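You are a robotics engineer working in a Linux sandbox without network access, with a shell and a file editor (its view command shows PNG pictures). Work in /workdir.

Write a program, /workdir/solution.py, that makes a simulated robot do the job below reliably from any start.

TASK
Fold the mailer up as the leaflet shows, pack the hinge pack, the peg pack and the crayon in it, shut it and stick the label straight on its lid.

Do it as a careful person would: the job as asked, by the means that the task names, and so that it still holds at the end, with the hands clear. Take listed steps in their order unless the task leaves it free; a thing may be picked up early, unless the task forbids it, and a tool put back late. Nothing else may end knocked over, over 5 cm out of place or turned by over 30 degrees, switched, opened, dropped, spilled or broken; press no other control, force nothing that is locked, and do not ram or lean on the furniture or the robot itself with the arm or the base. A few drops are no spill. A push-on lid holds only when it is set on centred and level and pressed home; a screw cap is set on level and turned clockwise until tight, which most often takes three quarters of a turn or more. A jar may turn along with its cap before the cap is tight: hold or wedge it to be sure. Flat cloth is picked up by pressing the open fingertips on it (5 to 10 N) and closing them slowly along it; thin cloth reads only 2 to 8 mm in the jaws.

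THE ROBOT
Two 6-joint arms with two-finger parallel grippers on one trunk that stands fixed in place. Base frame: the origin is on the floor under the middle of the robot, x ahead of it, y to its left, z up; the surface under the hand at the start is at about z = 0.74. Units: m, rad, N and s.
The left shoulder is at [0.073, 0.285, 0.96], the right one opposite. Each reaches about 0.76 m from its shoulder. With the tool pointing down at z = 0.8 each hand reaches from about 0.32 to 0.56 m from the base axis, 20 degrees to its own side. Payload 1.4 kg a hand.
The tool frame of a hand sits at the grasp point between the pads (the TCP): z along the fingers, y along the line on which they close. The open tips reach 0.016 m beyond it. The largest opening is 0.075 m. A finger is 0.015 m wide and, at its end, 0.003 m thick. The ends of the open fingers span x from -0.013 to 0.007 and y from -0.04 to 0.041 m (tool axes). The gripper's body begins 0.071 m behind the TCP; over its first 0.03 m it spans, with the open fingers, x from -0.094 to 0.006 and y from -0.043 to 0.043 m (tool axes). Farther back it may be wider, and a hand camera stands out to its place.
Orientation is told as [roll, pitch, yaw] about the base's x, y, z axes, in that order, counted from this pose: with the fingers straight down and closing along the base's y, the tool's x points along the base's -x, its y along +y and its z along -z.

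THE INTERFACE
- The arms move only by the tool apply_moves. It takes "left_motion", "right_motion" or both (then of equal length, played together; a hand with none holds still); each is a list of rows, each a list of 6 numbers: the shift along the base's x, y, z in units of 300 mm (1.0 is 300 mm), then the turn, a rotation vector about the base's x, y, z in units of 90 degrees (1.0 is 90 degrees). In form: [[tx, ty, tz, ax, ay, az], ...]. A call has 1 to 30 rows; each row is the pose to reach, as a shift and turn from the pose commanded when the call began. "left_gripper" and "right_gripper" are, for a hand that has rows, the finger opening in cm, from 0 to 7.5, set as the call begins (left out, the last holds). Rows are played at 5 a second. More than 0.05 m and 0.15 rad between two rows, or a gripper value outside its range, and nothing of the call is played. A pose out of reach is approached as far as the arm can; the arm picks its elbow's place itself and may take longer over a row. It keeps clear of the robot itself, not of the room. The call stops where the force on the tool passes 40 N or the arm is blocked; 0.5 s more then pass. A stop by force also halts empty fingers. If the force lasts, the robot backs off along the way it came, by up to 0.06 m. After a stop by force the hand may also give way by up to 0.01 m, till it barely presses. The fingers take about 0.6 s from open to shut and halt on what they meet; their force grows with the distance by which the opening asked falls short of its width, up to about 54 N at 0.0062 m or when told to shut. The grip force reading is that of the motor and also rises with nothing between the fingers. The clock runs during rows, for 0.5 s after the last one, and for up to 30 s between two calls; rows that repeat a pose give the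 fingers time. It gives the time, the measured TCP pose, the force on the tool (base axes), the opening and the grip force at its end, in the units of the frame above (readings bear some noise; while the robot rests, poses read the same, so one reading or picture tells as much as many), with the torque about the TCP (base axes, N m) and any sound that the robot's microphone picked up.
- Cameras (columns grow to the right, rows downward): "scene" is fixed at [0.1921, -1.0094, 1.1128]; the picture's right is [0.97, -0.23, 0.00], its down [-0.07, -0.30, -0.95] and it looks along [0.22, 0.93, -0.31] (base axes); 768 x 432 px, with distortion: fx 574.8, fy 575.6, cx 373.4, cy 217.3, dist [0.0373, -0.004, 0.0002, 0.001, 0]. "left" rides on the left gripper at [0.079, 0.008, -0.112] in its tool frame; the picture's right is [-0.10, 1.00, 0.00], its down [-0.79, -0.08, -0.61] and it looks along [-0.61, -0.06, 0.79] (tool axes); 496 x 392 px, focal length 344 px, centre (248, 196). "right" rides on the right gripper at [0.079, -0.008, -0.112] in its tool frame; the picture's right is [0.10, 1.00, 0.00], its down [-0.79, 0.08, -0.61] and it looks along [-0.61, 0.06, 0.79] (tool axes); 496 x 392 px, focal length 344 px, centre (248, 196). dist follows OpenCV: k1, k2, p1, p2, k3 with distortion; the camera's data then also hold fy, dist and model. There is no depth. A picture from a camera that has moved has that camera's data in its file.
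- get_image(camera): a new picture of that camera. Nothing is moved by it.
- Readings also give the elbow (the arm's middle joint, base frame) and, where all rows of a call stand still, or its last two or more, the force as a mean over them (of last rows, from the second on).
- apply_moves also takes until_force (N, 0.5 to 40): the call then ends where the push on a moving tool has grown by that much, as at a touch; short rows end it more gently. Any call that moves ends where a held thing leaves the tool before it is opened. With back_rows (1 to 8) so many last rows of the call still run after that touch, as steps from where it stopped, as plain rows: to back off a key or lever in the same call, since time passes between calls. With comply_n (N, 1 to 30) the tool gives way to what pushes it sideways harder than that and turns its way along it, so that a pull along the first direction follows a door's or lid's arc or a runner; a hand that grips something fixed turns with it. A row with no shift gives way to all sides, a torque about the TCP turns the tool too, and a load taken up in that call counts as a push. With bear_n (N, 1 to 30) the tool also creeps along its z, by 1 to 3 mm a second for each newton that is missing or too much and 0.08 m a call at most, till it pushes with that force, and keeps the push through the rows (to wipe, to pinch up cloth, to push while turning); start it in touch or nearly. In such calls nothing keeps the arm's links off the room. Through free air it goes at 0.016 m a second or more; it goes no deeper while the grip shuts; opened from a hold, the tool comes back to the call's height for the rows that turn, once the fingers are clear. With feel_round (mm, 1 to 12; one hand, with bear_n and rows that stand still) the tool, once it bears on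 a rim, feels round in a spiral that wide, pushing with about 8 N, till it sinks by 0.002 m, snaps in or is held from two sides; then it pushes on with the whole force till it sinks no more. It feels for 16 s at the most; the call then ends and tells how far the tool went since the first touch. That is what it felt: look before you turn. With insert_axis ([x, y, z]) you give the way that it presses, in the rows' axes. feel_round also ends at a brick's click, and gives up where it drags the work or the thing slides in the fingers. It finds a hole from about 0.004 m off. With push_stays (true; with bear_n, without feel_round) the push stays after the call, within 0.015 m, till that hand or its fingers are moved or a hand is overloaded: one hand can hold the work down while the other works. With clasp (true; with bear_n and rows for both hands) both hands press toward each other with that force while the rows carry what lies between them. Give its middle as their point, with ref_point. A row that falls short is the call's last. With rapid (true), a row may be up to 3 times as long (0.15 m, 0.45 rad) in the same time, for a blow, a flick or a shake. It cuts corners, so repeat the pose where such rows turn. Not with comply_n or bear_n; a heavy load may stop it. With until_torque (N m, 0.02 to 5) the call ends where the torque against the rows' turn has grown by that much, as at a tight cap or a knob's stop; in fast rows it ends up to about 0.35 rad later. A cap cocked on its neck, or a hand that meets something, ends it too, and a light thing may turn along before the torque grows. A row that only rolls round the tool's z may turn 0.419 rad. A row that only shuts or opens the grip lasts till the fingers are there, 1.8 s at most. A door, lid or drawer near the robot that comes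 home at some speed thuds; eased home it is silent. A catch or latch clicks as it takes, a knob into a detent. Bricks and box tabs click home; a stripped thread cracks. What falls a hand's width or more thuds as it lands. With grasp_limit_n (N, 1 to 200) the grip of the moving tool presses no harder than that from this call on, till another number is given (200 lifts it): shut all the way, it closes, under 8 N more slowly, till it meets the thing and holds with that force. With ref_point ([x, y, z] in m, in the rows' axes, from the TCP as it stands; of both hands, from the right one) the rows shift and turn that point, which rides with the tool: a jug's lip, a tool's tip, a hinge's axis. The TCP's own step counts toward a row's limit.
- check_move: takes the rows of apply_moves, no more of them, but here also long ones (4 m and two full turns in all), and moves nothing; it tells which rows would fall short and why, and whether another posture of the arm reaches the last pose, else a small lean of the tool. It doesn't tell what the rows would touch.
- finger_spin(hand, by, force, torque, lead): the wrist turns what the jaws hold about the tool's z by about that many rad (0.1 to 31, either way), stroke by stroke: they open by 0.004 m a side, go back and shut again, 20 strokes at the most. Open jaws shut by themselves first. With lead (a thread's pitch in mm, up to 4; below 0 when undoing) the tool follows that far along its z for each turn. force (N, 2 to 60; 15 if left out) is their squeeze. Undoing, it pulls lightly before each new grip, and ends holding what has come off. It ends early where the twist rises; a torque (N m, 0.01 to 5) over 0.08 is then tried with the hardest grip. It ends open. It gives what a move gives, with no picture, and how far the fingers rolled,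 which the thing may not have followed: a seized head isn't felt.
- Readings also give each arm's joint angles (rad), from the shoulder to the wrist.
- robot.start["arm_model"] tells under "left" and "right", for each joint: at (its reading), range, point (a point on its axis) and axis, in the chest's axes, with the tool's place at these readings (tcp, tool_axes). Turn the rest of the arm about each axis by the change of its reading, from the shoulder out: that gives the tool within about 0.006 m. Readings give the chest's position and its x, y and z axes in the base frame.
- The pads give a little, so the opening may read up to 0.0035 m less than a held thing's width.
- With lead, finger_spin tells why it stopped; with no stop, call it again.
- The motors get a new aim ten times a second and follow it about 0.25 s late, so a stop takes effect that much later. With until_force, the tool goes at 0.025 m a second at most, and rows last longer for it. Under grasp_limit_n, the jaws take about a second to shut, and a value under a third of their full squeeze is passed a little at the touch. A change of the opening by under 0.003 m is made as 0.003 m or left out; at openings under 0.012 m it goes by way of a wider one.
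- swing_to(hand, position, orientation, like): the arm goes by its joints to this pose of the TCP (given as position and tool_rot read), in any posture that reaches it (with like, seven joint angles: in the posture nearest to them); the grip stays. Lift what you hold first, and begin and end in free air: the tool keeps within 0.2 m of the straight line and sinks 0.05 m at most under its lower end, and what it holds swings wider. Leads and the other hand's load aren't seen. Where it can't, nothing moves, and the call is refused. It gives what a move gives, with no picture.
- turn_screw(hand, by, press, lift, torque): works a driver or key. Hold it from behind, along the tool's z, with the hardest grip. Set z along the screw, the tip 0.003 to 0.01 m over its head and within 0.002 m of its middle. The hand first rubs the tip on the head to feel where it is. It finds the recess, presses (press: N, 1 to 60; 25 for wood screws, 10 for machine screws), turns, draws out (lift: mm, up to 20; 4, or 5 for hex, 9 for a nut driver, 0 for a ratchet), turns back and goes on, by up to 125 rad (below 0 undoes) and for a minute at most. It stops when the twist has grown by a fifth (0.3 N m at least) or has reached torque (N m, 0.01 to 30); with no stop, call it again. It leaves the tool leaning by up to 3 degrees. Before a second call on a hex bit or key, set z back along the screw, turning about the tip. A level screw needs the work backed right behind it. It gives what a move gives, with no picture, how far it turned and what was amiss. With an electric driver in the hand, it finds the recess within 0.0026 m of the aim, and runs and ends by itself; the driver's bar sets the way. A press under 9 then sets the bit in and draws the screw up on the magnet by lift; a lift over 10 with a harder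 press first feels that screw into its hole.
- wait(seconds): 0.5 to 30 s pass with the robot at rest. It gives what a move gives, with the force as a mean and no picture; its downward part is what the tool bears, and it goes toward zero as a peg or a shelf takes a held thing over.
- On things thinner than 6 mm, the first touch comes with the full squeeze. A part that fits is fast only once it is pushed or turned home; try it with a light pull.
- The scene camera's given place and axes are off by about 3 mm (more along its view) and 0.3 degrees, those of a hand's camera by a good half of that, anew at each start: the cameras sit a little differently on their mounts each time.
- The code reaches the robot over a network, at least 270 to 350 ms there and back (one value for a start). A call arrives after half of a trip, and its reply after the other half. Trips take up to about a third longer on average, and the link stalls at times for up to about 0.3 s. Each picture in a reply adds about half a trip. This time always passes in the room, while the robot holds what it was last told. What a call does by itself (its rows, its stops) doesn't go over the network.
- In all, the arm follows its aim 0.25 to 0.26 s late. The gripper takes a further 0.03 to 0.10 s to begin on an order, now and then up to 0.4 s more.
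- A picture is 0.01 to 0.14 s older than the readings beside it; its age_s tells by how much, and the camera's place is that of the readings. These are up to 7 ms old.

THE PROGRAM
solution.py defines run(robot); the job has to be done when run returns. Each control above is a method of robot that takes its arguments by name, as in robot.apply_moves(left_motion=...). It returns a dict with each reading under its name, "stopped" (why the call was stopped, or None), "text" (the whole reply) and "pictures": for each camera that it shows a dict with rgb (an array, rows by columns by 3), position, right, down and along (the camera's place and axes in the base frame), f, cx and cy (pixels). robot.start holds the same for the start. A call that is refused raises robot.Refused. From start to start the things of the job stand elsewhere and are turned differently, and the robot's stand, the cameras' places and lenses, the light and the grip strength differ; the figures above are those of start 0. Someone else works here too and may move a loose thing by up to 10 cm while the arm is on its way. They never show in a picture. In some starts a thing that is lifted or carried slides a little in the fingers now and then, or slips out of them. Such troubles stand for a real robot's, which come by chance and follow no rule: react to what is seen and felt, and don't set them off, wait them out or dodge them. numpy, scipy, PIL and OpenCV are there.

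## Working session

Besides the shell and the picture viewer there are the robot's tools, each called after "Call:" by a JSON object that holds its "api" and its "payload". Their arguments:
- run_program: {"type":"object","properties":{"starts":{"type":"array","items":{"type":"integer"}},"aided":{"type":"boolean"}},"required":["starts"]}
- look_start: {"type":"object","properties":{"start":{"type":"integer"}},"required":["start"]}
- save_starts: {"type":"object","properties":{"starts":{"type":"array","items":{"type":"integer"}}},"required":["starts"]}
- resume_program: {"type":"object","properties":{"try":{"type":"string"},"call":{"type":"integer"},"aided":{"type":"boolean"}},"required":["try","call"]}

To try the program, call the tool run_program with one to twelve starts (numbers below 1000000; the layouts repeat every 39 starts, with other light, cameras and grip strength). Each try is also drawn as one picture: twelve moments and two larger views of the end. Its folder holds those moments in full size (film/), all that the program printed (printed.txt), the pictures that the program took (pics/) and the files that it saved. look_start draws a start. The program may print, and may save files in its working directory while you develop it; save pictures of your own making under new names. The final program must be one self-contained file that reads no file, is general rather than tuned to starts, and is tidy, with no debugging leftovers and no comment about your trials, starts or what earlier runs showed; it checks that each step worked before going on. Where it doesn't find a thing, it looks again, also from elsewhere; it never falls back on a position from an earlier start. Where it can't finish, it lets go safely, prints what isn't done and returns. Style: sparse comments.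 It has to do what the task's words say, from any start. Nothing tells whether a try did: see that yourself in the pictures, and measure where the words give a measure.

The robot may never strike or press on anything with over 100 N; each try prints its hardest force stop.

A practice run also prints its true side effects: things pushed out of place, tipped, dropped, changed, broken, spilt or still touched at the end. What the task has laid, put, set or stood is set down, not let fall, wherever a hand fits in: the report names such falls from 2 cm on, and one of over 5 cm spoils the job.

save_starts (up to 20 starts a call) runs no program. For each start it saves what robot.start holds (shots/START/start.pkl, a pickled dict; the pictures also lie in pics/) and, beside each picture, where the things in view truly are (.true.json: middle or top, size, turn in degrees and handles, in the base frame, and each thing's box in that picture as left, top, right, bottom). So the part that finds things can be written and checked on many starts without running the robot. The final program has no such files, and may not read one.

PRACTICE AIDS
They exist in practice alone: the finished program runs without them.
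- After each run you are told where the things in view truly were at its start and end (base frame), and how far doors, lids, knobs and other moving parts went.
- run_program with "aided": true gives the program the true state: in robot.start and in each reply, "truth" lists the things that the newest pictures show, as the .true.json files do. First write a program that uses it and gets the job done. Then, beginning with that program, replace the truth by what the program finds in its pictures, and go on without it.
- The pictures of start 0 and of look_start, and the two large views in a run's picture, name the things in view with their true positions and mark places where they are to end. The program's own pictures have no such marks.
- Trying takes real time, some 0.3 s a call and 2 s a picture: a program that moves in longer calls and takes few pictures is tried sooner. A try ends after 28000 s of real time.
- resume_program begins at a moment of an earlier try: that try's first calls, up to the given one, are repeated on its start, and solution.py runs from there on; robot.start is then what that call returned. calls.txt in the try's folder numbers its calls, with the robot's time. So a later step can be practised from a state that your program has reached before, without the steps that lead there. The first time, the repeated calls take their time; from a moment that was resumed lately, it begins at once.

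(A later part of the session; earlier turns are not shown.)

```bash
cd /workdir && cat src/c_look.py src/ca_things.py src/cb_track.py
```

```text
# A grid on the table, and the turns of the blank that are tried on it.
CELL, YAWS = 5., np.arange(-180, 180, 5.)
GROUND = np.dstack(np.meshgrid(np.arange(0, 950, CELL), np.arange(-700, 700, CELL), TABLE, indexing='ij'))


def stamp(outlines, yaw=0., reach=70):
    """Outlines drawn in cells of the grid about their origin."""
    image = np.zeros((2 * reach + 1, 2 * reach + 1), np.uint8)
    for outline in outlines:
        corners = np.array(outline) @ turn(EZ, yaw)[:2, :2].T / CELL + reach
        cv2.fillPoly(image, [np.round(corners[:, ::-1] * 16).astype(np.int32)], 1, shift=4)
    return image.astype(np.float32)


def overlap(layer, shape):
    return cv2.filter2D(layer.astype(np.float32), -1, shape, borderType=cv2.BORDER_CONSTANT)


def spot_of(index):
    """(x, y, yaw) of an index into (yaw, x, y)."""
    return np.r_[GROUND[index[1], index[2], :2], YAWS[index[0]]]


def best(scores):
    return np.unravel_index(scores.argmax(), scores.shape)


def blur(image, sigma):
    return cv2.GaussianBlur(image, (0, 0), sigma)


def blur_within(image, mask, sigma):
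    """Blurs an image of several channels without letting in what lies outside the mask."""
    return blur(image * mask[..., None], sigma) / (blur(mask, sigma)[..., None] + 1e-4)


class View:
    """A picture and the camera's place."""

    def __init__(self, picture, camera, q=None):
        self.rgb, self.camera = np.ascontiguousarray(picture['rgb']), camera
        axes = Rotation.from_matrix(np.array([picture[k] for k in ('right', 'down', 'along')]).T).as_matrix()
        self.place, self.axes = np.array(picture['position']) * 1e3, axes
        self.reading = camera, (self.place, self.axes), q
        self.f = vec(picture['f'], picture.get('fy', picture['f']))
        self.centre = vec(picture['cx'], picture['cy']) - .5
        if 'dist' in picture:
            K = np.array([[self.f[0], 0, self.centre[0]], [0, self.f[1], self.centre[1]], [0, 0, 1]])
            self.rgb = cv2.undistort(self.rgb, K, np.array(picture['dist']))
        r, g, b = np.log(self.rgb.astype(np.float32) + 4).transpose(2, 0, 1)
        self.light, self.red, self.yellow = (r + g + b) / 3, r - g, g - b
        self.pink = self.red - .3 * self.yellow
        self.brown = self.brown_part()
        self.tensors = {}

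    def colours(self, card, sigma=1.):
        """Lightness, red and yellow, counted from those of the card."""
        return [blur(layer, sigma) - zero for layer, zero in zip((self.light, self.red, self.yellow), card)]

    def mask_robot(self, card):
        """Marks as clear what is not dark grey, as the hands are."""
        light, red, yellow = self.colours(card, 1.5)
        dark = (light < -.55) & (red + yellow < -.2) | (light < -1.7)
        dark = cv2.morphologyEx(dark.astype(np.uint8), cv2.MORPH_OPEN, np.ones((3 if self.camera == 'scene' else 7,) * 2))
        self.clear = cv2.erode(1 - dark, np.ones((7, 7)), borderValue=0).astype(np.float32)

    def brown_part(self):
        """Where the picture shows wood or card."""
        light, red, yellow = (blur(c, 1.) for c in (self.light, self.red, self.yellow))
        brown = (red > .03) & (red < .5) & (yellow > .13) & (yellow < .75) & (light > 3.9)
        brown = cv2.morphologyEx(brown.astype(np.uint8), cv2.MORPH_OPEN, np.ones((5, 5)))
        brown = cv2.morphologyEx(brown, cv2.MORPH_CLOSE, np.ones((7, 7)))
        return cv2.erode(brown, np.ones((5, 5)), borderValue=0).astype(np.float32)

    def pixels(self, points):
        q = (points - self.place) @ self.axes
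        return q[..., :2] / np.maximum(q[..., 2:], 1e-3) * self.f + self.centre

    def at_height(self, pixels, z):
        rays = np.concatenate([(pixels - self.centre) / self.f, np.ones_like(pixels[..., :1])], -1) @ self.axes.T
        return self.place + rays * (z - self.place[2]) / np.minimum(rays[..., 2:], -1e-3)

    def sample(self, image, points):
        uv = np.clip(self.pixels(points), -9, 2000).astype(np.float32)
        return cv2.remap(image, uv, None, cv2.INTER_LINEAR)

    def edges(self, points, tangents, width):
        """How strongly the picture shows an edge along each tangent, and that tangent's length in pixels."""
        if width not in self.tensors:
            layers = blur(np.dstack([self.light, 2 * self.yellow, 4 * self.pink]), .9)
            dy, dx = np.gradient(layers, axis=(0, 1))
            self.tensors[width] = blur(np.dstack([(dx * dx).sum(2), (dx * dy).sum(2), (dy * dy).sum(2)]), width)
        way = self.pixels(points + tangents) - self.pixels(points)
        length = np.linalg.norm(way, axis=-1) + 1e-6
        u, v = np.moveaxis(way, -1, 0) / length
        xx, xy, yy = np.moveaxis(self.sample(self.tensors[width], points), -1, 0)
        across = np.maximum(xx * v * v - 2 * xy * u * v + yy * u * u, 0)
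        return np.log1p(np.maximum(np.sqrt(across) - np.sqrt(np.maximum(xx + yy - across, 0)), 0) / .012), length


class Blank:
    """The looks of the flat blank on a grid in its own frame, to find it in pictures."""
    CELL, CORNER = 1.5, vec(-255, -145)

    def __init__(self):
        x, y = np.meshgrid(np.arange(340), np.arange(298))
        self.grid = np.dstack([x * self.CELL + self.CORNER[0], y * self.CELL + self.CORNER[1], x * 0 + CARD])
        self.card = self.drawn(OUTLINES)
        self.card *= 1 - self.drawn([[(9.5 * cos(a), 9.5 * sin(a) - BASE_Y - WALL) for a in range(0, 360, 20)]])
        self.creases = self.drawn(self.crease(*panel) for panel in PANELS.values() if panel[0]) * self.card
        self.slots = self.drawn(SLOTS)
        self.shapes = [stamp(OUTLINES, yaw) for yaw in YAWS]

    @staticmethod
    def crease(parent, point, axis, outline):
        along = (np.array(outline) - point) @ axis[:2]
        return [point + a * axis[:2] + b * axis[1::-1] for a, b in
                ((along.min(), -3), (along.max(), -3), (along.max(), 3), (along.min(), 3))]

    def drawn(self, outlines):
        rows, columns = self.grid.shape[:2]
        fine = np.zeros((rows * 6, columns * 6), np.uint8)
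        for outline in outlines:
            cv2.fillPoly(fine, [np.round((np.array(outline) - self.CORNER) / self.CELL * 6 + 2.5).astype(np.int32)], 255)
        return cv2.resize(fine, (columns, rows), interpolation=cv2.INTER_AREA).astype(np.float32) / 255

    def match(self, view, tried=YAWS < 180):
        """How well the view agrees with the blank at each (yaw, x, y) of the table's grid, for the yaws tried."""
        seen = view.sample(np.dstack([blur(view.pink, 1), view.brown]), GROUND + CARD * EZ)
        mask = (seen[..., 1] > .99).astype(np.float32)
        detail = np.clip(blur_within(seen, mask, 1.2) - blur_within(seen, mask, 5), -.02, .02)[..., 0] * mask
        scores = np.zeros(YAWS.shape + mask.shape, np.float32)
        for k in np.nonzero(tried)[0]:
            shape = blur(self.shapes[k], 1.2) - blur(self.shapes[k], 5)
            scores[k] = overlap(detail, shape) / np.sqrt(overlap(mask, shape ** 2) + 30)
        return scores

    @staticmethod
    def aim(view, seen, spot):
        """Turns the view's camera, so that a blank which it sees at one spot comes to lie at the other."""
        corners = np.array([(x, y, 0.) for outline in OUTLINES for x, y in outline])
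        rays = [corners @ R.T + t - view.place for R, t in map(placed, (spot, seen))]
        weights = view.sample(view.brown, rays[1][None] + view.place)[0] + 1e-3
        rays = [ray / np.linalg.norm(ray, axis=1, keepdims=True) for ray in rays]
        view.axes = Rotation.align_vectors(*rays, weights)[0].as_matrix() @ view.axes

    def align(self, view, R, t, sway=(15, 4), scales=(10, 6, 3.5, 2, 1.3)):
        """Moves the view's camera till it sees the blank at (R, t). Returns the fit (0 to 1) and the information
        matrix of the camera's shift and turn."""
        layers = np.dstack([view.pink * 25, view.light * 6, view.brown])
        points, prior = self.grid @ R.T + t, np.diag(np.repeat(1 / vec(sway[0], np.radians(sway[1])) ** 2, 3))
        rays = self.grid - R.T @ (view.place - t)

        def sunk(layer, depth):
            cells = (self.grid[..., :2] - rays[..., :2] * depth / rays[..., 2:] - self.CORNER) / self.CELL
            return cv2.remap(layer, cells.astype(np.float32), None, cv2.INTER_LINEAR)

        solid = self.card - self.slots
        looks = np.dstack([self.card, sunk(self.creases, .8), self.slots, np.maximum(sunk(solid, CARD) - solid, 0)])
        moved, fit, information = np.zeros(6), 0., prior
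        for scale in np.repeat(scales, 3):
            seen = view.sample(layers, points)
            mask = (seen[..., 2] > .99).astype(np.float32)
            both = np.dstack([seen[..., :2], looks])
            both = blur_within(both, mask, scale / self.CELL) - blur_within(both, mask, (3 * scale + 4) / self.CELL)
            stride = int(max(1, scale / 2))
            rows, columns = np.nonzero(((mask > 0) & (blur(self.card, 10) > .03))[::stride, ::stride])
            at = rows * stride, columns * stride
            if len(rows) * stride ** 2 < 4000:
                return 0., prior
            gains = np.linalg.lstsq(both[at][:, 2:], both[at][:, :2], rcond=None)[0]
            model = both[..., 2:] @ gains
            miss = model[at] - both[at][:, :2]
            dy, dx = (g[at] / self.CELL for g in np.gradient(model, axis=(0, 1)))
            ray = points[at] - view.place
            slope = dx[..., None] * R[:, 0] + dy[..., None] * R[:, 1]
            slope = slope - R[:, 2] * (slope @ ray[..., None]) / (ray @ R[:, 2])[:, None, None]
            J = -np.concatenate([slope, np.cross(ray[:, None], slope)], -1)
            spread = 1.5 * np.median(abs(miss), 0) + 1e-6
            weight = 1 / (spread ** 2 + (miss / 3) ** 2) * (stride * self.CELL / (6 * scale)) ** 2
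            J, miss, weight = J.reshape(-1, 6), miss.ravel(), weight.ravel()
            information = J.T @ (J * weight[:, None])
            step = np.linalg.solve(information + prior, J.T @ (weight * miss) - prior @ moved)
            view.place, view.axes, moved = view.place + step[:3], expm(step[3:]) @ view.axes, moved + step
            fit = np.corrcoef(model[at].sum(1) - 2 * model[at][:, 1], both[at][:, 0] - both[at][:, 1])[0, 1]
        return fit, information


class Calibration:
    """Fits the arms' errors, the cameras' mounts and the blank's places to all sights of the flat blank."""
    ARM_MEAN = np.radians([[0] * 6, (0, .07, .05, .4, .5, 0), [0] * 6, [0] * 6])
    ARM_SPREAD = np.array([np.radians((1.5, 1.5, 1.5, 3, 3, 3)), np.radians((0, .04, .04, .3, .4, 0)),
                           (1, 1, 1, .002, .002, .002), (2, 2, 2.5, .004, .004, .004)])
    SCENE_SPREAD = vec(10, 4, 8, .006, .006, .006)
    NOISE = np.diag(vec(.7, .7, .7, .003, .003, .003) ** 2)

    def __init__(self, rig):
        self.rig, self.sights, self.blanks = rig, [], []
        self.errors = np.zeros(54)
        self.adopt(self.errors)

    def adopt(self, errors):
        for arm, part in zip(self.rig.arm.values(), errors[:48].reshape(2, 4, 6)):
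            arm.offset, arm.sag, arm.stand, arm.mount = self.ARM_MEAN + self.ARM_SPREAD * part
        self.scene = self.SCENE_SPREAD * errors[48:54]

    def camera(self, name, pose, q):
        """Where a camera really is, if it is read at this pose and these joint angles."""
        if name == 'scene':
            return shifted(pose, self.scene)
        return shifted(self.rig.arm[name].true(pose, q), self.rig.arm[name].mount)

    def fit(self, spot, sights, moved):
        """Takes in views that were aligned with the blank at a rough spot, and returns the blank's true spot."""
        self.blanks += [spot] * bool(moved)
        R, t = placed(spot)
        M = np.kron(np.eye(2), R)
        for view, information in sights:
            weight = np.linalg.inv(M.T @ np.linalg.inv(information + 1e-9 * np.eye(6)) @ M + self.NOISE)
            self.sights.append((view.reading, len(self.blanks) - 1, R.T @ (view.place - t), R.T @ view.axes,
                                np.linalg.cholesky((weight + weight.T) / 2).T))
        first = np.ravel(self.blanks)

        def misses(x):
            self.adopt(x)
            blanks, rows = [placed(b) for b in (first + x[54:] * 30).reshape(-1, 3)], [x]
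            for reading, index, place, axes, weight in self.sights:
                (R, t), (p, A) = blanks[index], self.camera(*reading)
                miss = weight @ np.r_[R.T @ (p - t) - place, logm(R.T @ A @ axes.T)]
                rows.append(miss / (1 + miss @ miss / 25) ** .25)
            return np.concatenate(rows)

        x = least_squares(misses, np.r_[self.errors, first * 0], max_nfev=9).x
        self.errors, self.blanks = x[:54], list((first + x[54:] * 30).reshape(-1, 3))
        self.adopt(x)
        self.rig.read(self.rig.reply)
        for arm in self.rig.arm.values():
            arm.aim = arm.true(arm.sent, arm.q)
        return self.blanks[-1]


SIZES = {'hinge pack': vec(75, 45, 20), 'peg pack': vec(55, 35, 18), 'crayon': vec(80, 19, 19)}
SLEEVE = vec(51, 18, 19)
LABEL, FEEDER = vec(90, 60, 0), vec(120, 120, 75)
CORNERS = np.array([(x, y, z) for x in (-.5, .5) for y in (-.5, .5) for z in (0, 1)])


def along(outline, spacing):
    """Evenly spread points on a closed outline, and the step to each one's successor."""
    points, steps = [], []
    for a, b in zip(np.array(outline, float), np.roll(outline, -1, 0)):
        n = max(1, round(np.linalg.norm(b - a) / spacing))
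        points += [a + (b - a) * (k + .5) / n for k in range(n)]
        steps += [(b - a) / n] * n
    return np.array(points), np.array(steps)


def blobs(mask, least=60):
    labels, count = ndimage.label(mask)
    for k in np.nonzero(np.bincount(labels.ravel())[1:] >= least)[0]:
        yield np.argwhere(labels == k + 1)[:, ::-1].astype(float)


def fit_block(view, blob, size, floor, ends=True):
    """The (x, y, yaw) at which a block's silhouette fits the blob best, and by how many mm it misses."""
    ways = np.column_stack([cos(np.arange(0, 360, 15)), sin(np.arange(0, 360, 15))])
    reach, yaws = (blob @ ways.T).max(0) + .5, np.arange(0, 180, 1.)
    blocks = np.array([CORNERS * size @ turn(EZ, yaw).T for yaw in yaws])
    middle, height = blob.mean(0), TABLE + floor + size[2] / 2
    if not ends:
        x, y, _ = view.place - view.at_height(middle, height)
        blocks[np.outer(y * cos(yaws) - x * sin(yaws), CORNERS[:, 1]) < size[1] / 4, 2] = size[2]
    for _ in range(3):
        centre = view.at_height(middle, height)
        miss = reach - (view.pixels(centre + blocks - EZ * size[2] / 2) @ ways.T).max(1)
        shift = 2 * miss @ ways / len(ways)
        miss = miss - shift @ ways.T
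        miss = np.sqrt(((miss - np.clip(miss.mean(1, keepdims=True), -1.2, 1.2)) ** 2).mean(1))
        middle = middle + shift[miss.argmin()]
    scale = (centre - view.place) @ view.axes[:, 2] / view.f[0]
    return np.r_[view.at_height(middle, height)[:2], yaws[miss.argmin()]], miss.min() * scale


def find_item(view, card, name, floor=0.):
    """Sightings of an item, as (miss, spot, size as it lies)."""
    light, red, yellow = view.colours(card, .8)
    masks = {'hinge pack': [(yellow < limit) & (red < -.15) for limit in (-.45, -.6)],
             'peg pack': [(red < -.42) & (yellow > -.3), (red < -.27) & (yellow > -.4)],
             'crayon': [(red > .17) & (yellow > limit) for limit in (-.05, .25)]}[name]
    found = []
    for mask, gap in zip(masks, (3, 5)):
        for blob in blobs(cv2.morphologyEx(mask.astype(np.uint8), cv2.MORPH_CLOSE, np.ones((gap, gap)))):
            if blob.min() < 2 or (blob.max(0) > np.array(light.shape[::-1]) - 3).any():
                continue
            if name == 'crayon' and np.percentile(red[tuple(blob.astype(int).T[::-1])], 80) < .27:
                continue
            for doubt, order in enumerate(([0, 1, 2], [0, 2, 1], [1, 2, 0])[:1 if name == 'crayon' else 3]):
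                spot, miss = fit_block(view, blob, (SLEEVE if name == 'crayon' else SIZES[name])[order], floor, name != 'crayon')
                found.append((miss + .5 * doubt, spot, SIZES[name][order]))
    return found


def label_blobs(view, card):
    """The pixels of each white patch with a blue band, and those of the band."""
    light, red, yellow = view.colours(card, .7)
    blue = (yellow < -.62) & (red < -.3) & (light > -.9)
    for least in (-.25, .05):
        white = (yellow < -.17) & (light > least)
        mask = cv2.morphologyEx((white | blue).astype(np.uint8), cv2.MORPH_CLOSE, np.ones((3, 3)))
        mask = ndimage.binary_fill_holes(np.pad(mask, ((1, 0), (0, 0)), constant_values=1))[1:]
        for blob in blobs(cv2.morphologyEx(mask.astype(np.uint8), cv2.MORPH_OPEN, np.ones((7, 7))), 500):
            band = blob[blue[tuple(blob.astype(int).T[::-1])]]
            if .04 < len(band) / len(blob) < .4:
                yield blob, band


def find_label(view, card, height):
    """Sightings of the label lying level, as (miss, spot); the yaw points to the blue band."""
    found = []
    for blob, band in label_blobs(view, card):
        spot, miss = fit_block(view, blob, LABEL, height)
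        way = view.at_height(band.mean(0), TABLE + height)[:2] - spot[:2]
        spot[2] += 180 * (way @ (cos(spot[2]), sin(spot[2])) < 0)
        found.append((miss, spot))
    return found


def fit_label(view, card, pose, hidden, sway):
    """The label's (middle, axes) near a guess, its x toward the blue band; None if the view does not show it."""
    points = along(rectangle(-LABEL[0] / 2, LABEL[0] / 2, -LABEL[1] / 2, LABEL[1] / 2), 3)[0]
    points, spread = np.c_[points, np.zeros(len(points))], np.r_[[sway] * 3, np.radians(vec(.35, .4, .65) * sway)]
    fits = [(.8, None)]
    for (blob, _), filled in product(label_blobs(view, card), (False, True)):
        inside = np.zeros(view.light.shape, np.uint8)
        inside[tuple(blob.astype(int).T[::-1])] = 1
        if filled:
            cv2.fillConvexPoly(inside, cv2.convexHull(blob.astype(np.int32)), 1)
        beyond = blur(ndimage.distance_transform_edt(1 - inside) - ndimage.distance_transform_edt(inside) + inside - .5, .8)
        known = np.pad(1. - hidden[3:-3, 3:-3], 3)

        def seen(x):
            p, R = shifted(pose, x * spread)
            pixels = view.pixels(points @ R.T + p).T[::-1]
            return [ndimage.map_coordinates(layer, pixels, order=1, mode='nearest') for layer in (beyond / 2, known)]

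        x = np.zeros(6)
        for scale in (sway, sway / 2, 1.5, .5):
            used = seen(x)[1] > .99
            x = least_squares(lambda x: np.r_[seen(x)[0] * used, x], x, loss='cauchy', f_scale=scale).x
        gaps, used = seen(x)
        if used.mean() > .55:
            fits.append((np.percentile(abs(gaps[used > .5]), 70) + x @ x / 40, shifted(pose, x * spread)))
    return min(fits, key=lambda fit: fit[0])[1]


class Wireframe:
    """The edges of the mailer's panels, to find its place and fold angles in pictures."""
    CORNER = vec(-230, -120)

    def __init__(self):
        self.names = list(PANELS)
        self.owner = np.zeros((400, 460), np.uint8)
        for k, (_, _, _, outline) in enumerate(PANELS.values()):
            cv2.fillPoly(self.owner, [np.round((np.array(outline) - self.CORNER) * 8).astype(np.int32)], k + 1, shift=3)
        rows = []
        for k, (_, _, _, outline) in enumerate(PANELS.values()):
            for point, step in zip(*along(outline, 5)):
                across = 2 * unit(step[::-1] * (1, -1))
                # On a crease, two panels meet and the later one is that which folds.
                pair = self.panel_at(point + np.array([across, -across]))
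                rows += [(k, pair.max() if pair.min() >= 0 else -1, *point, z, *step, 0) for z in (0, CARD)]
        for slot in SLOTS:
            rows += [(0, -1, *point, CARD, *step, 0) for point, step in zip(*along(slot, 5))]
        rows = np.array(rows)
        (self.panel, self.crease), self.points, self.steps = rows[:, :2].T.astype(int), rows[:, 2:5], rows[:, 5:]

    def panel_at(self, points):
        x, y = np.moveaxis(np.round(np.clip(points[..., :2] - self.CORNER, 0, (459, 399))).astype(int), -1, 0)
        return self.owner[y, x].astype(int) - 1

    def visible(self, angles, eye):
        """The edge points that an eye sees, and their steps, in the box frame."""
        Rs, ts = map(np.array, zip(*fold(angles).values()))
        keep = np.array([abs(angles.get(name, 0)) > 25 for name in self.names] + [True])[self.crease]
        panel = self.panel[keep]
        points = np.einsum('nij,nj->ni', Rs[panel], self.points[keep]) + ts[panel]
        steps = np.einsum('nij,nj->ni', Rs[panel], self.steps[keep])
        near, far = np.einsum('ki,kij->kj', eye - ts, Rs)[:, None], (points - ts[:, None]) @ Rs
        share = (CARD / 2 - near[..., 2:]) / (far - near + 1e-9)[..., 2:]
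        hit = self.panel_at(near + (far - near) * share) == np.arange(len(Rs))[:, None]
        seen = ~(hit & (share[..., 0] > 0) & (share[..., 0] < 1)).any(0)
        return points[seen], steps[seen]

    def scores(self, views, spots, angles, width, mean=False):
        """How well the views agree with the mailer at each of these spots, which lie near each other."""
        R, t = placed(np.mean(spots, 0))
        Rs, ts = map(np.array, zip(*map(placed, spots)))
        total, weights = 0, 1e-3
        for view in views:
            points, steps = self.visible(angles, R.T @ (view.place - t))
            pixels = view.pixels(points @ R.T + t).clip(-1e4, 1e4)
            points, steps = points @ Rs.transpose(0, 2, 1) + ts[:, None], steps @ Rs.transpose(0, 2, 1)
            strength, length = view.edges(points, steps, width)
            # Edges that fall on each other in the picture count once.
            length = np.minimum(length, 6)
            crowd = np.exp(-cdist(pixels, pixels, 'sqeuclidean') / 10) @ length.mean(0) / 5.6
            weight = length * view.sample(view.clear, points) / np.maximum(crowd, 1.4) / 4
            total, weights = total + ((strength - .55) * weight).sum(1), weights + weight.sum(1)
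        return total / weights if mean else total

    def place(self, views, spot, angles, sway):
        """The best (x, y, yaw) within `sway` mm of `spot`."""
        found = spot
        while True:
            reach = np.arange(-3, 4) * sway / 3 if sway < 30 else np.arange(-sway, sway + 1, 10)
            spots = found + np.array(np.meshgrid(reach, reach, np.arange(-3, 4) * min(sway, 45) / 7.5)).reshape(3, -1).T
            width, strips = 4. if sway > 12 else 2. if sway > 4 else .7, np.array_split(spots, len(spots) // 350 + 1)
            found = spots[np.concatenate([self.scores(views, strip, angles, width) for strip in strips]).argmax()]
            sway = min(.4 * sway, 11)
            if sway < .9:
                return found

    def angle(self, views, spot, angles, name, low, high):
        """The best fold angle of one panel between two bounds."""
        def score(a, width):
            return self.scores(views, [spot], {**angles, name: a}, width)[0]

        rough = max(np.arange(low, high + .1, 3), key=lambda a: score(a, 2.))
        return max(rough + np.arange(-3, 3.1, .75), key=lambda a: score(a, .7))
```

```bash
cd /workdir && cat src/e_drag.py src/h_shut.py
```

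```text
# Room that the hands need round the mailer while they fold its back, and while they fold the rest.
BACK_ROOM = [rectangle(-215, 215, -60, 125)]
FRONT_ROOM = [rectangle(-300, 300, -70, 35), rectangle(-150, 150, -130, 110)]
# Fingertips slide the card best on its small panels.
TOUCHES = [(190, -22), (190, 0), (190, 22), (127, -25), (127, 0), (127, 25), (117, -80), (60, -83), (117, 80), (105, 170), (45, 240)]
RAISED = [[(x, min(y, 200)) for x, y in outline] for outline in OUTLINES]


def outside(value, low, high):
    return np.maximum(np.maximum(low - value, value - high), 0)


class Dragging(Carrying):
    def route(self, flat):
        """The cheapest way, as a list of spots, to slide the mailer to where it can be folded."""
        fixed = np.minimum(ndimage.distance_transform_edt(~self.taken) * CELL, distance(GROUND, *self.blocks['feeder']))
        loose = np.min([distance(GROUND, *self.blocks[name]) for name in SIZES], 0) < 12
        tall = np.exp(-np.maximum(distance(GROUND, *self.blocks['feeder']), 0) / 6)
        window = np.s_[44:116:2, 76:206:2]
        x, y = GROUND[window][..., 0], GROUND[window][..., 1]

        def met(layer, outlines, yaws):
            return np.array([overlap(layer, stamp(outlines, yaw))[window] for yaw in yaws]).clip(0)

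        toll = met(60 * np.exp(-np.maximum(fixed, 0) / 4.5), OUTLINES if flat else RAISED, YAWS)
        toll += met(loose * .01, OUTLINES if flat else RAISED, YAWS) + outside(self.inland[window], 65, 999) ** 2 / 20
        toll[:, [0, -1]] = toll[:, :, [0, -1]] = 1e5
        square = YAWS.tolist().index(-90)
        front = (outside(x, 385, 395) / 3) ** 2 + (outside(y, -20, 40) / 14) ** 2 + met(8 * tall + loose * .02, FRONT_ROOM, [-90])[0]
        back = (outside(x, 300, 395) / 3) ** 2 + (outside(y, -60, 60) / 10) ** 2 + met(8 * tall + loose * .02, BACK_ROOM, [-90])[0]
        goal = np.full(toll.shape, 1e6)
        goal[square] = 10 * toll[square] + 3 * (back + np.minimum(front, 10 + np.sqrt(front).clip(0, 25)) if flat else front)
        steps = np.array(np.meshgrid(*[(-1, 0, 1)] * 3, indexing='ij'))
        lengths = np.linalg.norm(steps, axis=0) / 2
        cost = goal
        for _ in range(90):
            cost = np.minimum(cost, toll + ndimage.grey_erosion(cost, structure=-lengths, mode='wrap'))
        at = np.round([(wrap(self.spot[2]) + 180) / 5, (self.spot[0] - x[0, 0]) / 10, (self.spot[1] - y[0, 0]) / 10]).astype(int)
        at = np.r_[at[0] % len(YAWS), np.clip(at[1:], 1, np.array(x.shape) - 2)]
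        route = [self.spot]
        while len(route) == 1 or cost[tuple(at)] < goal[tuple(at)] and len(route) < 150:
            if cost[tuple(at)] < goal[tuple(at)]:
                around = (at[:, None] + steps[:, lengths > 0]) % np.array(cost.shape)[:, None]
                at = around[:, (cost[tuple(around)] + lengths[lengths > 0]).argmin()]
            route.append(vec(x[tuple(at[1:])], y[tuple(at[1:])], route[-1][2] + wrap(YAWS[at[0]] - route[-1][2])))
        return np.array(route)

    @staticmethod
    def covered(spots, outlines):
        """The cells of the grid that the outlines cover at these spots."""
        cells = np.zeros(GROUND.shape[:2], np.uint8)
        for R, t in map(placed, spots):
            for outline in outlines:
                corners = (np.array(outline) @ R[:2, :2].T + t[:2] - GROUND[0, 0, :2]) / CELL
                cv2.fillPoly(cells, [np.round(corners[:, ::-1]).astype(np.int32)], 1)
        return cells > 0

    def make_way(self, route, flat):
        """Puts aside the items that lie on the route or in the room for the hands. True if there were any."""
        ends = [route[-1], vec(385, route[-1][1], -90)]
        needed = self.covered(route, OUTLINES if flat else RAISED) | self.covered(ends, FRONT_ROOM + BACK_ROOM * flat)
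        in_the_way = [name for name in SIZES if distance(GROUND[needed], *self.blocks[name]).min() < 10]
        for name in in_the_way:
            self.put_aside(name, needed | self.covered([vec(385, 0, -90)], BACK_ROOM))
        return bool(in_the_way)

    def stroke(self, route, flat):
        """The tracks of the two fingertips along as much of the route as they can follow."""
        points = np.array([(s * x, y, 0.) for x, y in TOUCHES if flat or y < 20 for s in (-1, 1)])
        merit = np.linalg.norm(points[:, None] - points, axis=2).clip(0, 330) / 8
        for end in range(len(route), 1, -1):
            tracks = np.array([points @ R.T + t for R, t in map(placed, route[:end])])
            inland = ndimage.map_coordinates(self.inland, (tracks - GROUND[0, 0])[..., :2].transpose(2, 0, 1) / CELL, order=0)
            spare = []
            for arm in self.rig.arm.values():
                reach = np.linalg.norm((tracks - arm.points[0])[..., :2], axis=2)
                spare.append(np.min([reach - 220, 530 - reach, tracks[..., 0] - 270, inland - 20,
                                     distance(tracks, *self.blocks['feeder']) - 85], (0, 1)))
            apart = (tracks[:, :, None, 1] - tracks[:, None, :, 1]).min(0) - 110
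            spare = np.minimum(np.minimum(spare[0][:, None], spare[1]), apart / 2)
            if end == 2 or spare.max() > 0 and abs(route[end - 1, 2] - route[0, 2]) < 65:
                pair = best(np.where(spare > 0, merit + spare.clip(0, 30) / 2, spare))
                return dict(zip(HAND, tracks[:, pair].transpose(1, 0, 2))), route[end - 1]

    def drag(self, route, flat):
        """Slides the card with a fingertip of each hand on it."""
        route = np.vstack([route[:1], (route[:-2] + route[1:-1] + route[2:]) / 3, route[-1:]])
        tracks, end = self.stroke(route, flat)
        self.rig.robot.log('   stroke', route[0], end, 'goal', route[-1], [t[[0, -1], :2].ravel() for t in tracks.values()])
        stances, self.spot = {}, vec(0, 0, -90)
        for side, track in tracks.items():
            track = (track - self.t) @ self.R * vec(side, 1, 1)
            pitch = self.easiest(side, (0, -.2, -.4, -.6, -.9) if flat else (-.3, -.15, -.5, 0), lambda c: [
                self.stance(side, (.25, c, 1))(*p + z * EZ, -5 * EZ) for p in track[[0, len(track) // 2, -1]] for z in (0, 100)])
            stances[self.stance(side, (.25, pitch, 1))] = track
        self.spot = end

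        def both(path, tag, **options):
            self.go(tag, **{S.hand: path(S, track) for S, track in stances.items()}, **options)

        both(lambda S, track: [self.rise(S.hand, 110), S(*track[0] + 110 * EZ)], 'over', grip={'left': 0, 'right': 0})
        both(lambda S, track: [S(*track[0] + 14 * EZ), S(*track[0] + 5 * EZ), S(*track[0] + CARD * EZ, -9 * EZ)], 'press', step=20)
        start = {S: S.where() for S in stances}

        def sliding(S, track):
            ways = np.gradient(track, axis=0)
            return [S(*p + CARD * EZ, 4.5 * way / max(np.linalg.norm(way), 3) - 9 * EZ) for p, way in zip(track, ways)]

        both(sliding, 'drag', step=12, rest=1)
        lag = {S: (track[-1] - track[0] - S.where() + start[S]) * vec(1, 1, 0) for S, track in stances.items()}
        if max(map(np.linalg.norm, lag.values())) > 4:
            both(lambda S, track: [(S.arm.aim[0] + S.axes @ lag[S].clip(-20, 20), S.arm.aim[1])], 'drag', step=10, rest=1)
        both(lambda S, track: self.lift_off(S, 60), 'off', step=20)

    @staticmethod
    def lift_off(S, rise=80):
        x, y, z = S.where()
        return [S(x, y, z + 3), S(x, y, z + rise)]

    def bring(self, flat, look):
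        """Slides the mailer, stroke by stroke, to where the next folds can be made."""
        for attempt in range(12):
            route = self.route(flat)
            if self.make_way(route, flat):
                look()
                continue
            miss = abs(route[-1] - route[0]) / vec(9, 14, 3)
            if miss.max() < 1 + attempt / 8:
                return
            self.drag(route, flat)
            look()
        raise Trouble('the mailer could not be slid into reach')

    def look_at_blank(self, poses=SURVEY[-1:], moved=True):
        for extra in ([], SURVEY[3:6]):
            views = self.glance(*poses, *extra) + [self.view('scene')]
            if self.find_blank(views, moved):
                for name in SIZES:
                    self.sight(name, views, 130)
                return
        raise Trouble('the mailer was lost from sight')


class Shutting(Packing):
    """Places on the lid are told as (x, along it from its hinge, out from its inner face)."""

    @staticmethod
    def lid_axes(angle):
        return np.column_stack([EX, (0, -sin(angle), cos(angle)), (0, -cos(angle), -sin(angle))])

    def on_lid(self, side, angle, lean, opening, place, force=(0, 0, 0)):
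        """(stance, place, force) for the finger that is on the lid's inner side."""
        A = self.lid_axes(angle)
        return self.stance(side, A @ lean, EX, A @ EZ * opening / 2), vec(0, BASE_Y + 1, 59.5) + A @ place, A @ force

    def pliers(self, side, opening, x, gap, force=(0, 0, 0), angle=0):
        return self.on_lid(side, angle, (np.interp(x, (66, 120), (2.5 if side < 0 else 1.5, 1.3)), 1, 0), opening, (x, 50, gap), force)

    def hold_lid(self, side):
        for _ in range(3):
            S, place, _ = self.pliers(side, 0, 62, 0)
            self.run(S, self.way(side, S(*place + vec(95, 0, 50)), 110), 'beside', grip=40, grasp_limit_n=200)
            self.run(S, S(*place), 'around', step=20, rest=1)
            self.run(S, S.arm.aim, 'pinch', grip=0)
            S.arm.anchor = S(*place)
            if 1 < S.arm.width < 6:
                return
            self.run(S, [S.arm.aim] * 2 + [S(*place + 100 * EX)], 'off', grip=40)
            self.look()
        raise Trouble('the lid could not be taken hold of')

    def wing(self, side):
        """Sweeps a wing forward with one finger, then squeezes it flat on the lid, and holds on."""
        def at(a, opening=50, reach=32):
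            normal = vec(-sin(a), 0, cos(a))
            x, _, gap = vec(LID_X + reach * cos(a), 0, reach * sin(a)) - 3 * normal
            return self.pliers(side, opening, x, gap, normal * 140 / reach)

        for _ in range(3):
            S, place, _ = self.pliers(side, 50, 165, 0)
            if S.where()[2] > 140:
                self.run(S, self.way(side, S(*place), 110), 'beside', grip=50, grasp_limit_n=200)
            self.against([self.pliers(side, 50, 165, 0), self.pliers(side, 50, 160, -20), self.pliers(side, 50, 122, -18)],
                         'behind', grip=50, step=25)
            self.against([at(a) for a in (10, 30, 55, 80, 105, 132)], 'sweep', step=10)
            self.against([self.pliers(side, 26, 65, 20, (-1.5, 0, -1))], 'close', grip=26, step=8)
            self.against([self.pliers(side, 6, 66, 4.5)], 'close', grip=0, step=8)
            S, place, _ = self.pliers(side, 6, 66, 4.5)
            S.arm.anchor, self.angles['wing', side] = S(*place), 172
            if 4.2 < S.arm.width < 14:
                return
            self.leave_wing(side)
        raise Trouble('a wing of the lid would not fold')

    def leave_wing(self, side):
        self.against([self.pliers(side, 34, 70, 27, (-2, 0, 0)), self.pliers(side, 34, 90, 27), self.pliers(side, 34, 150, 20)],
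                     'leave', grip=34, step=14)
        self.angles['wing', side] = 103

    def wings(self):
        self.hold_lid(-1)
        self.wing(1)
        S, place, _ = self.pliers(-1, 0, 165, 0)
        self.run(S, [S.arm.aim] * 2 + [S(*place)], 'off', grip=50)
        self.wing(-1)
        self.leave_wing(1)

    def tuck(self, angle=35):
        """The left hand leans the lid forward; the right folds the tuck flap and takes that corner between its tips."""
        def at(a, opening=46, reach=30, moment=240):
            normal = vec(0, -sin(a), cos(a))
            place = vec(42, 104.7 + reach * cos(a), reach * sin(a)) - 3 * normal
            return self.corner(angle, opening, place, normal * moment / reach)

        path = [self.pliers(-1, 6, 66, 4.5, angle=a) for a in np.linspace(0, angle, 6)[1:]]
        self.run(path[0][0], [S(*place, -7 * EZ) for S, place, _ in path], 'lean', step=12, rest=1)
        path[-1][0].arm.anchor = path[-1][0](*path[-1][1])
        self.against([self.corner(angle, 50, place) for place in ((130, 140, -25), (42, 170, -35), (42, 146, -14))],
                     'behind', grip=50, step=25)
        for a, reach in ((10, 42), (30, 42), (55, 40), (80, 36), (100, 33)):
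            self.against([at(a, 50, reach, 320)], 'sweep', step=10)
        S, place, _ = at(118, 32, 35, 0)
        self.against([(S, place, -3 * EZ)], 'close', grip=14, grasp_limit_n=14, step=6)

        def presser(*angles):
            return [S(*place, -4.5 * EZ) for S, place, _ in (self.corner(a, 32, (42, 89, 29)) for a in angles)]

        holder = [self.pliers(-1, 6, 66, 4.5, angle=a) for a in (43, 51)]
        self.go('lower', step=10, left=[S(*place) for S, place, _ in holder], right=presser(43, 51))
        away = [self.pliers(-1, 16, x, gap, angle=a)[1] for x, gap, a in ((70, 10, 52), (88, 10, 57), (108, 10, 63), (122, 5, 60))]
        self.go('leave', grip={'left': 16}, step=14, rest=1, left=[holder[-1][0](*place) for place in away] + [self.stance(-1, (1.5, -.4, 1), EX)(135, 15, 100)],
                right=presser(52, 58, 65, 71, 74))

    def corner(self, angle, opening, place, force=(0, 0, 0), back=30):
        A = self.lid_axes(angle)
        S = self.stance(1, A @ vec(0, cos(back), -sin(back)) + .4 * EX, EX, A @ vec(0, sin(back), cos(back)) * opening / 2)
        return S, vec(0, BASE_Y + 1, 59.5) + A @ place, A @ force

    def press_lid(self):
        def at(angle, back, opening, force):
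            S, place, _ = self.corner(angle, -opening, (42, 78, -1.5), back=back)
            return S(*place, -force * EZ)

        S = self.stance(1, EZ)
        self.run(S, at(73, 48, 44, 3), 'open', grip=44, step=10, rest=1)
        self.run(S, at(77, 60, 58, 4), 'open', grip=58, step=10, rest=1)
        self.run(S, [at(a, a - 15, 58, force) for a, force in ((83, 5), (88, 6), (90, 10))], 'press', step=5, rest=3)
        self.run(S, [at(a, a - 15, 58, 0) for a in (90, 84, 60)], 'ease', step=10)

    def push_home(self, force):
        """Presses down a lid that stands ajar with its tuck flap behind the front wall."""
        S, angle = self.stance(1, (.2, -.3, 1)), self.angles['lid']
        touches = [vec(0, BASE_Y + 1, 59.5) + self.lid_axes(a) @ (0, 90, -2) for a in np.linspace(angle, 90, 4)]
        self.run(S, self.way(1, S(*touches[0] + 20 * EZ), 130), 'over', grip=0)
        self.run(S, [S(*p, -f * EZ) for p, f in zip(touches, (0, 3, 5, force))], 'press', step=6, rest=3)
        self.run(S, self.lift_off(S, 40), 'off', step=12)

    def shut(self):
        self.wings()
        self.look(1)
        self.tuck()
        self.press_lid()
        del self.blocks['lid']
        self.angles.update({('wing', -1): 103, 'back': 91})
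        for force in (9, 13, 17, None):
            self.look(sway=25, guesses=[{'lid': lid, 'tuck': tuck} for lid, tuck in ((91, 88), (82, 95), (72, 100), (62, 65), (45, 65))])
            if self.measure('lid', 20, 95) > (89.5 if force == 9 else 87):
                return
            if force:
                self.push_home(force)
        raise Trouble('the lid would not stay shut')
```

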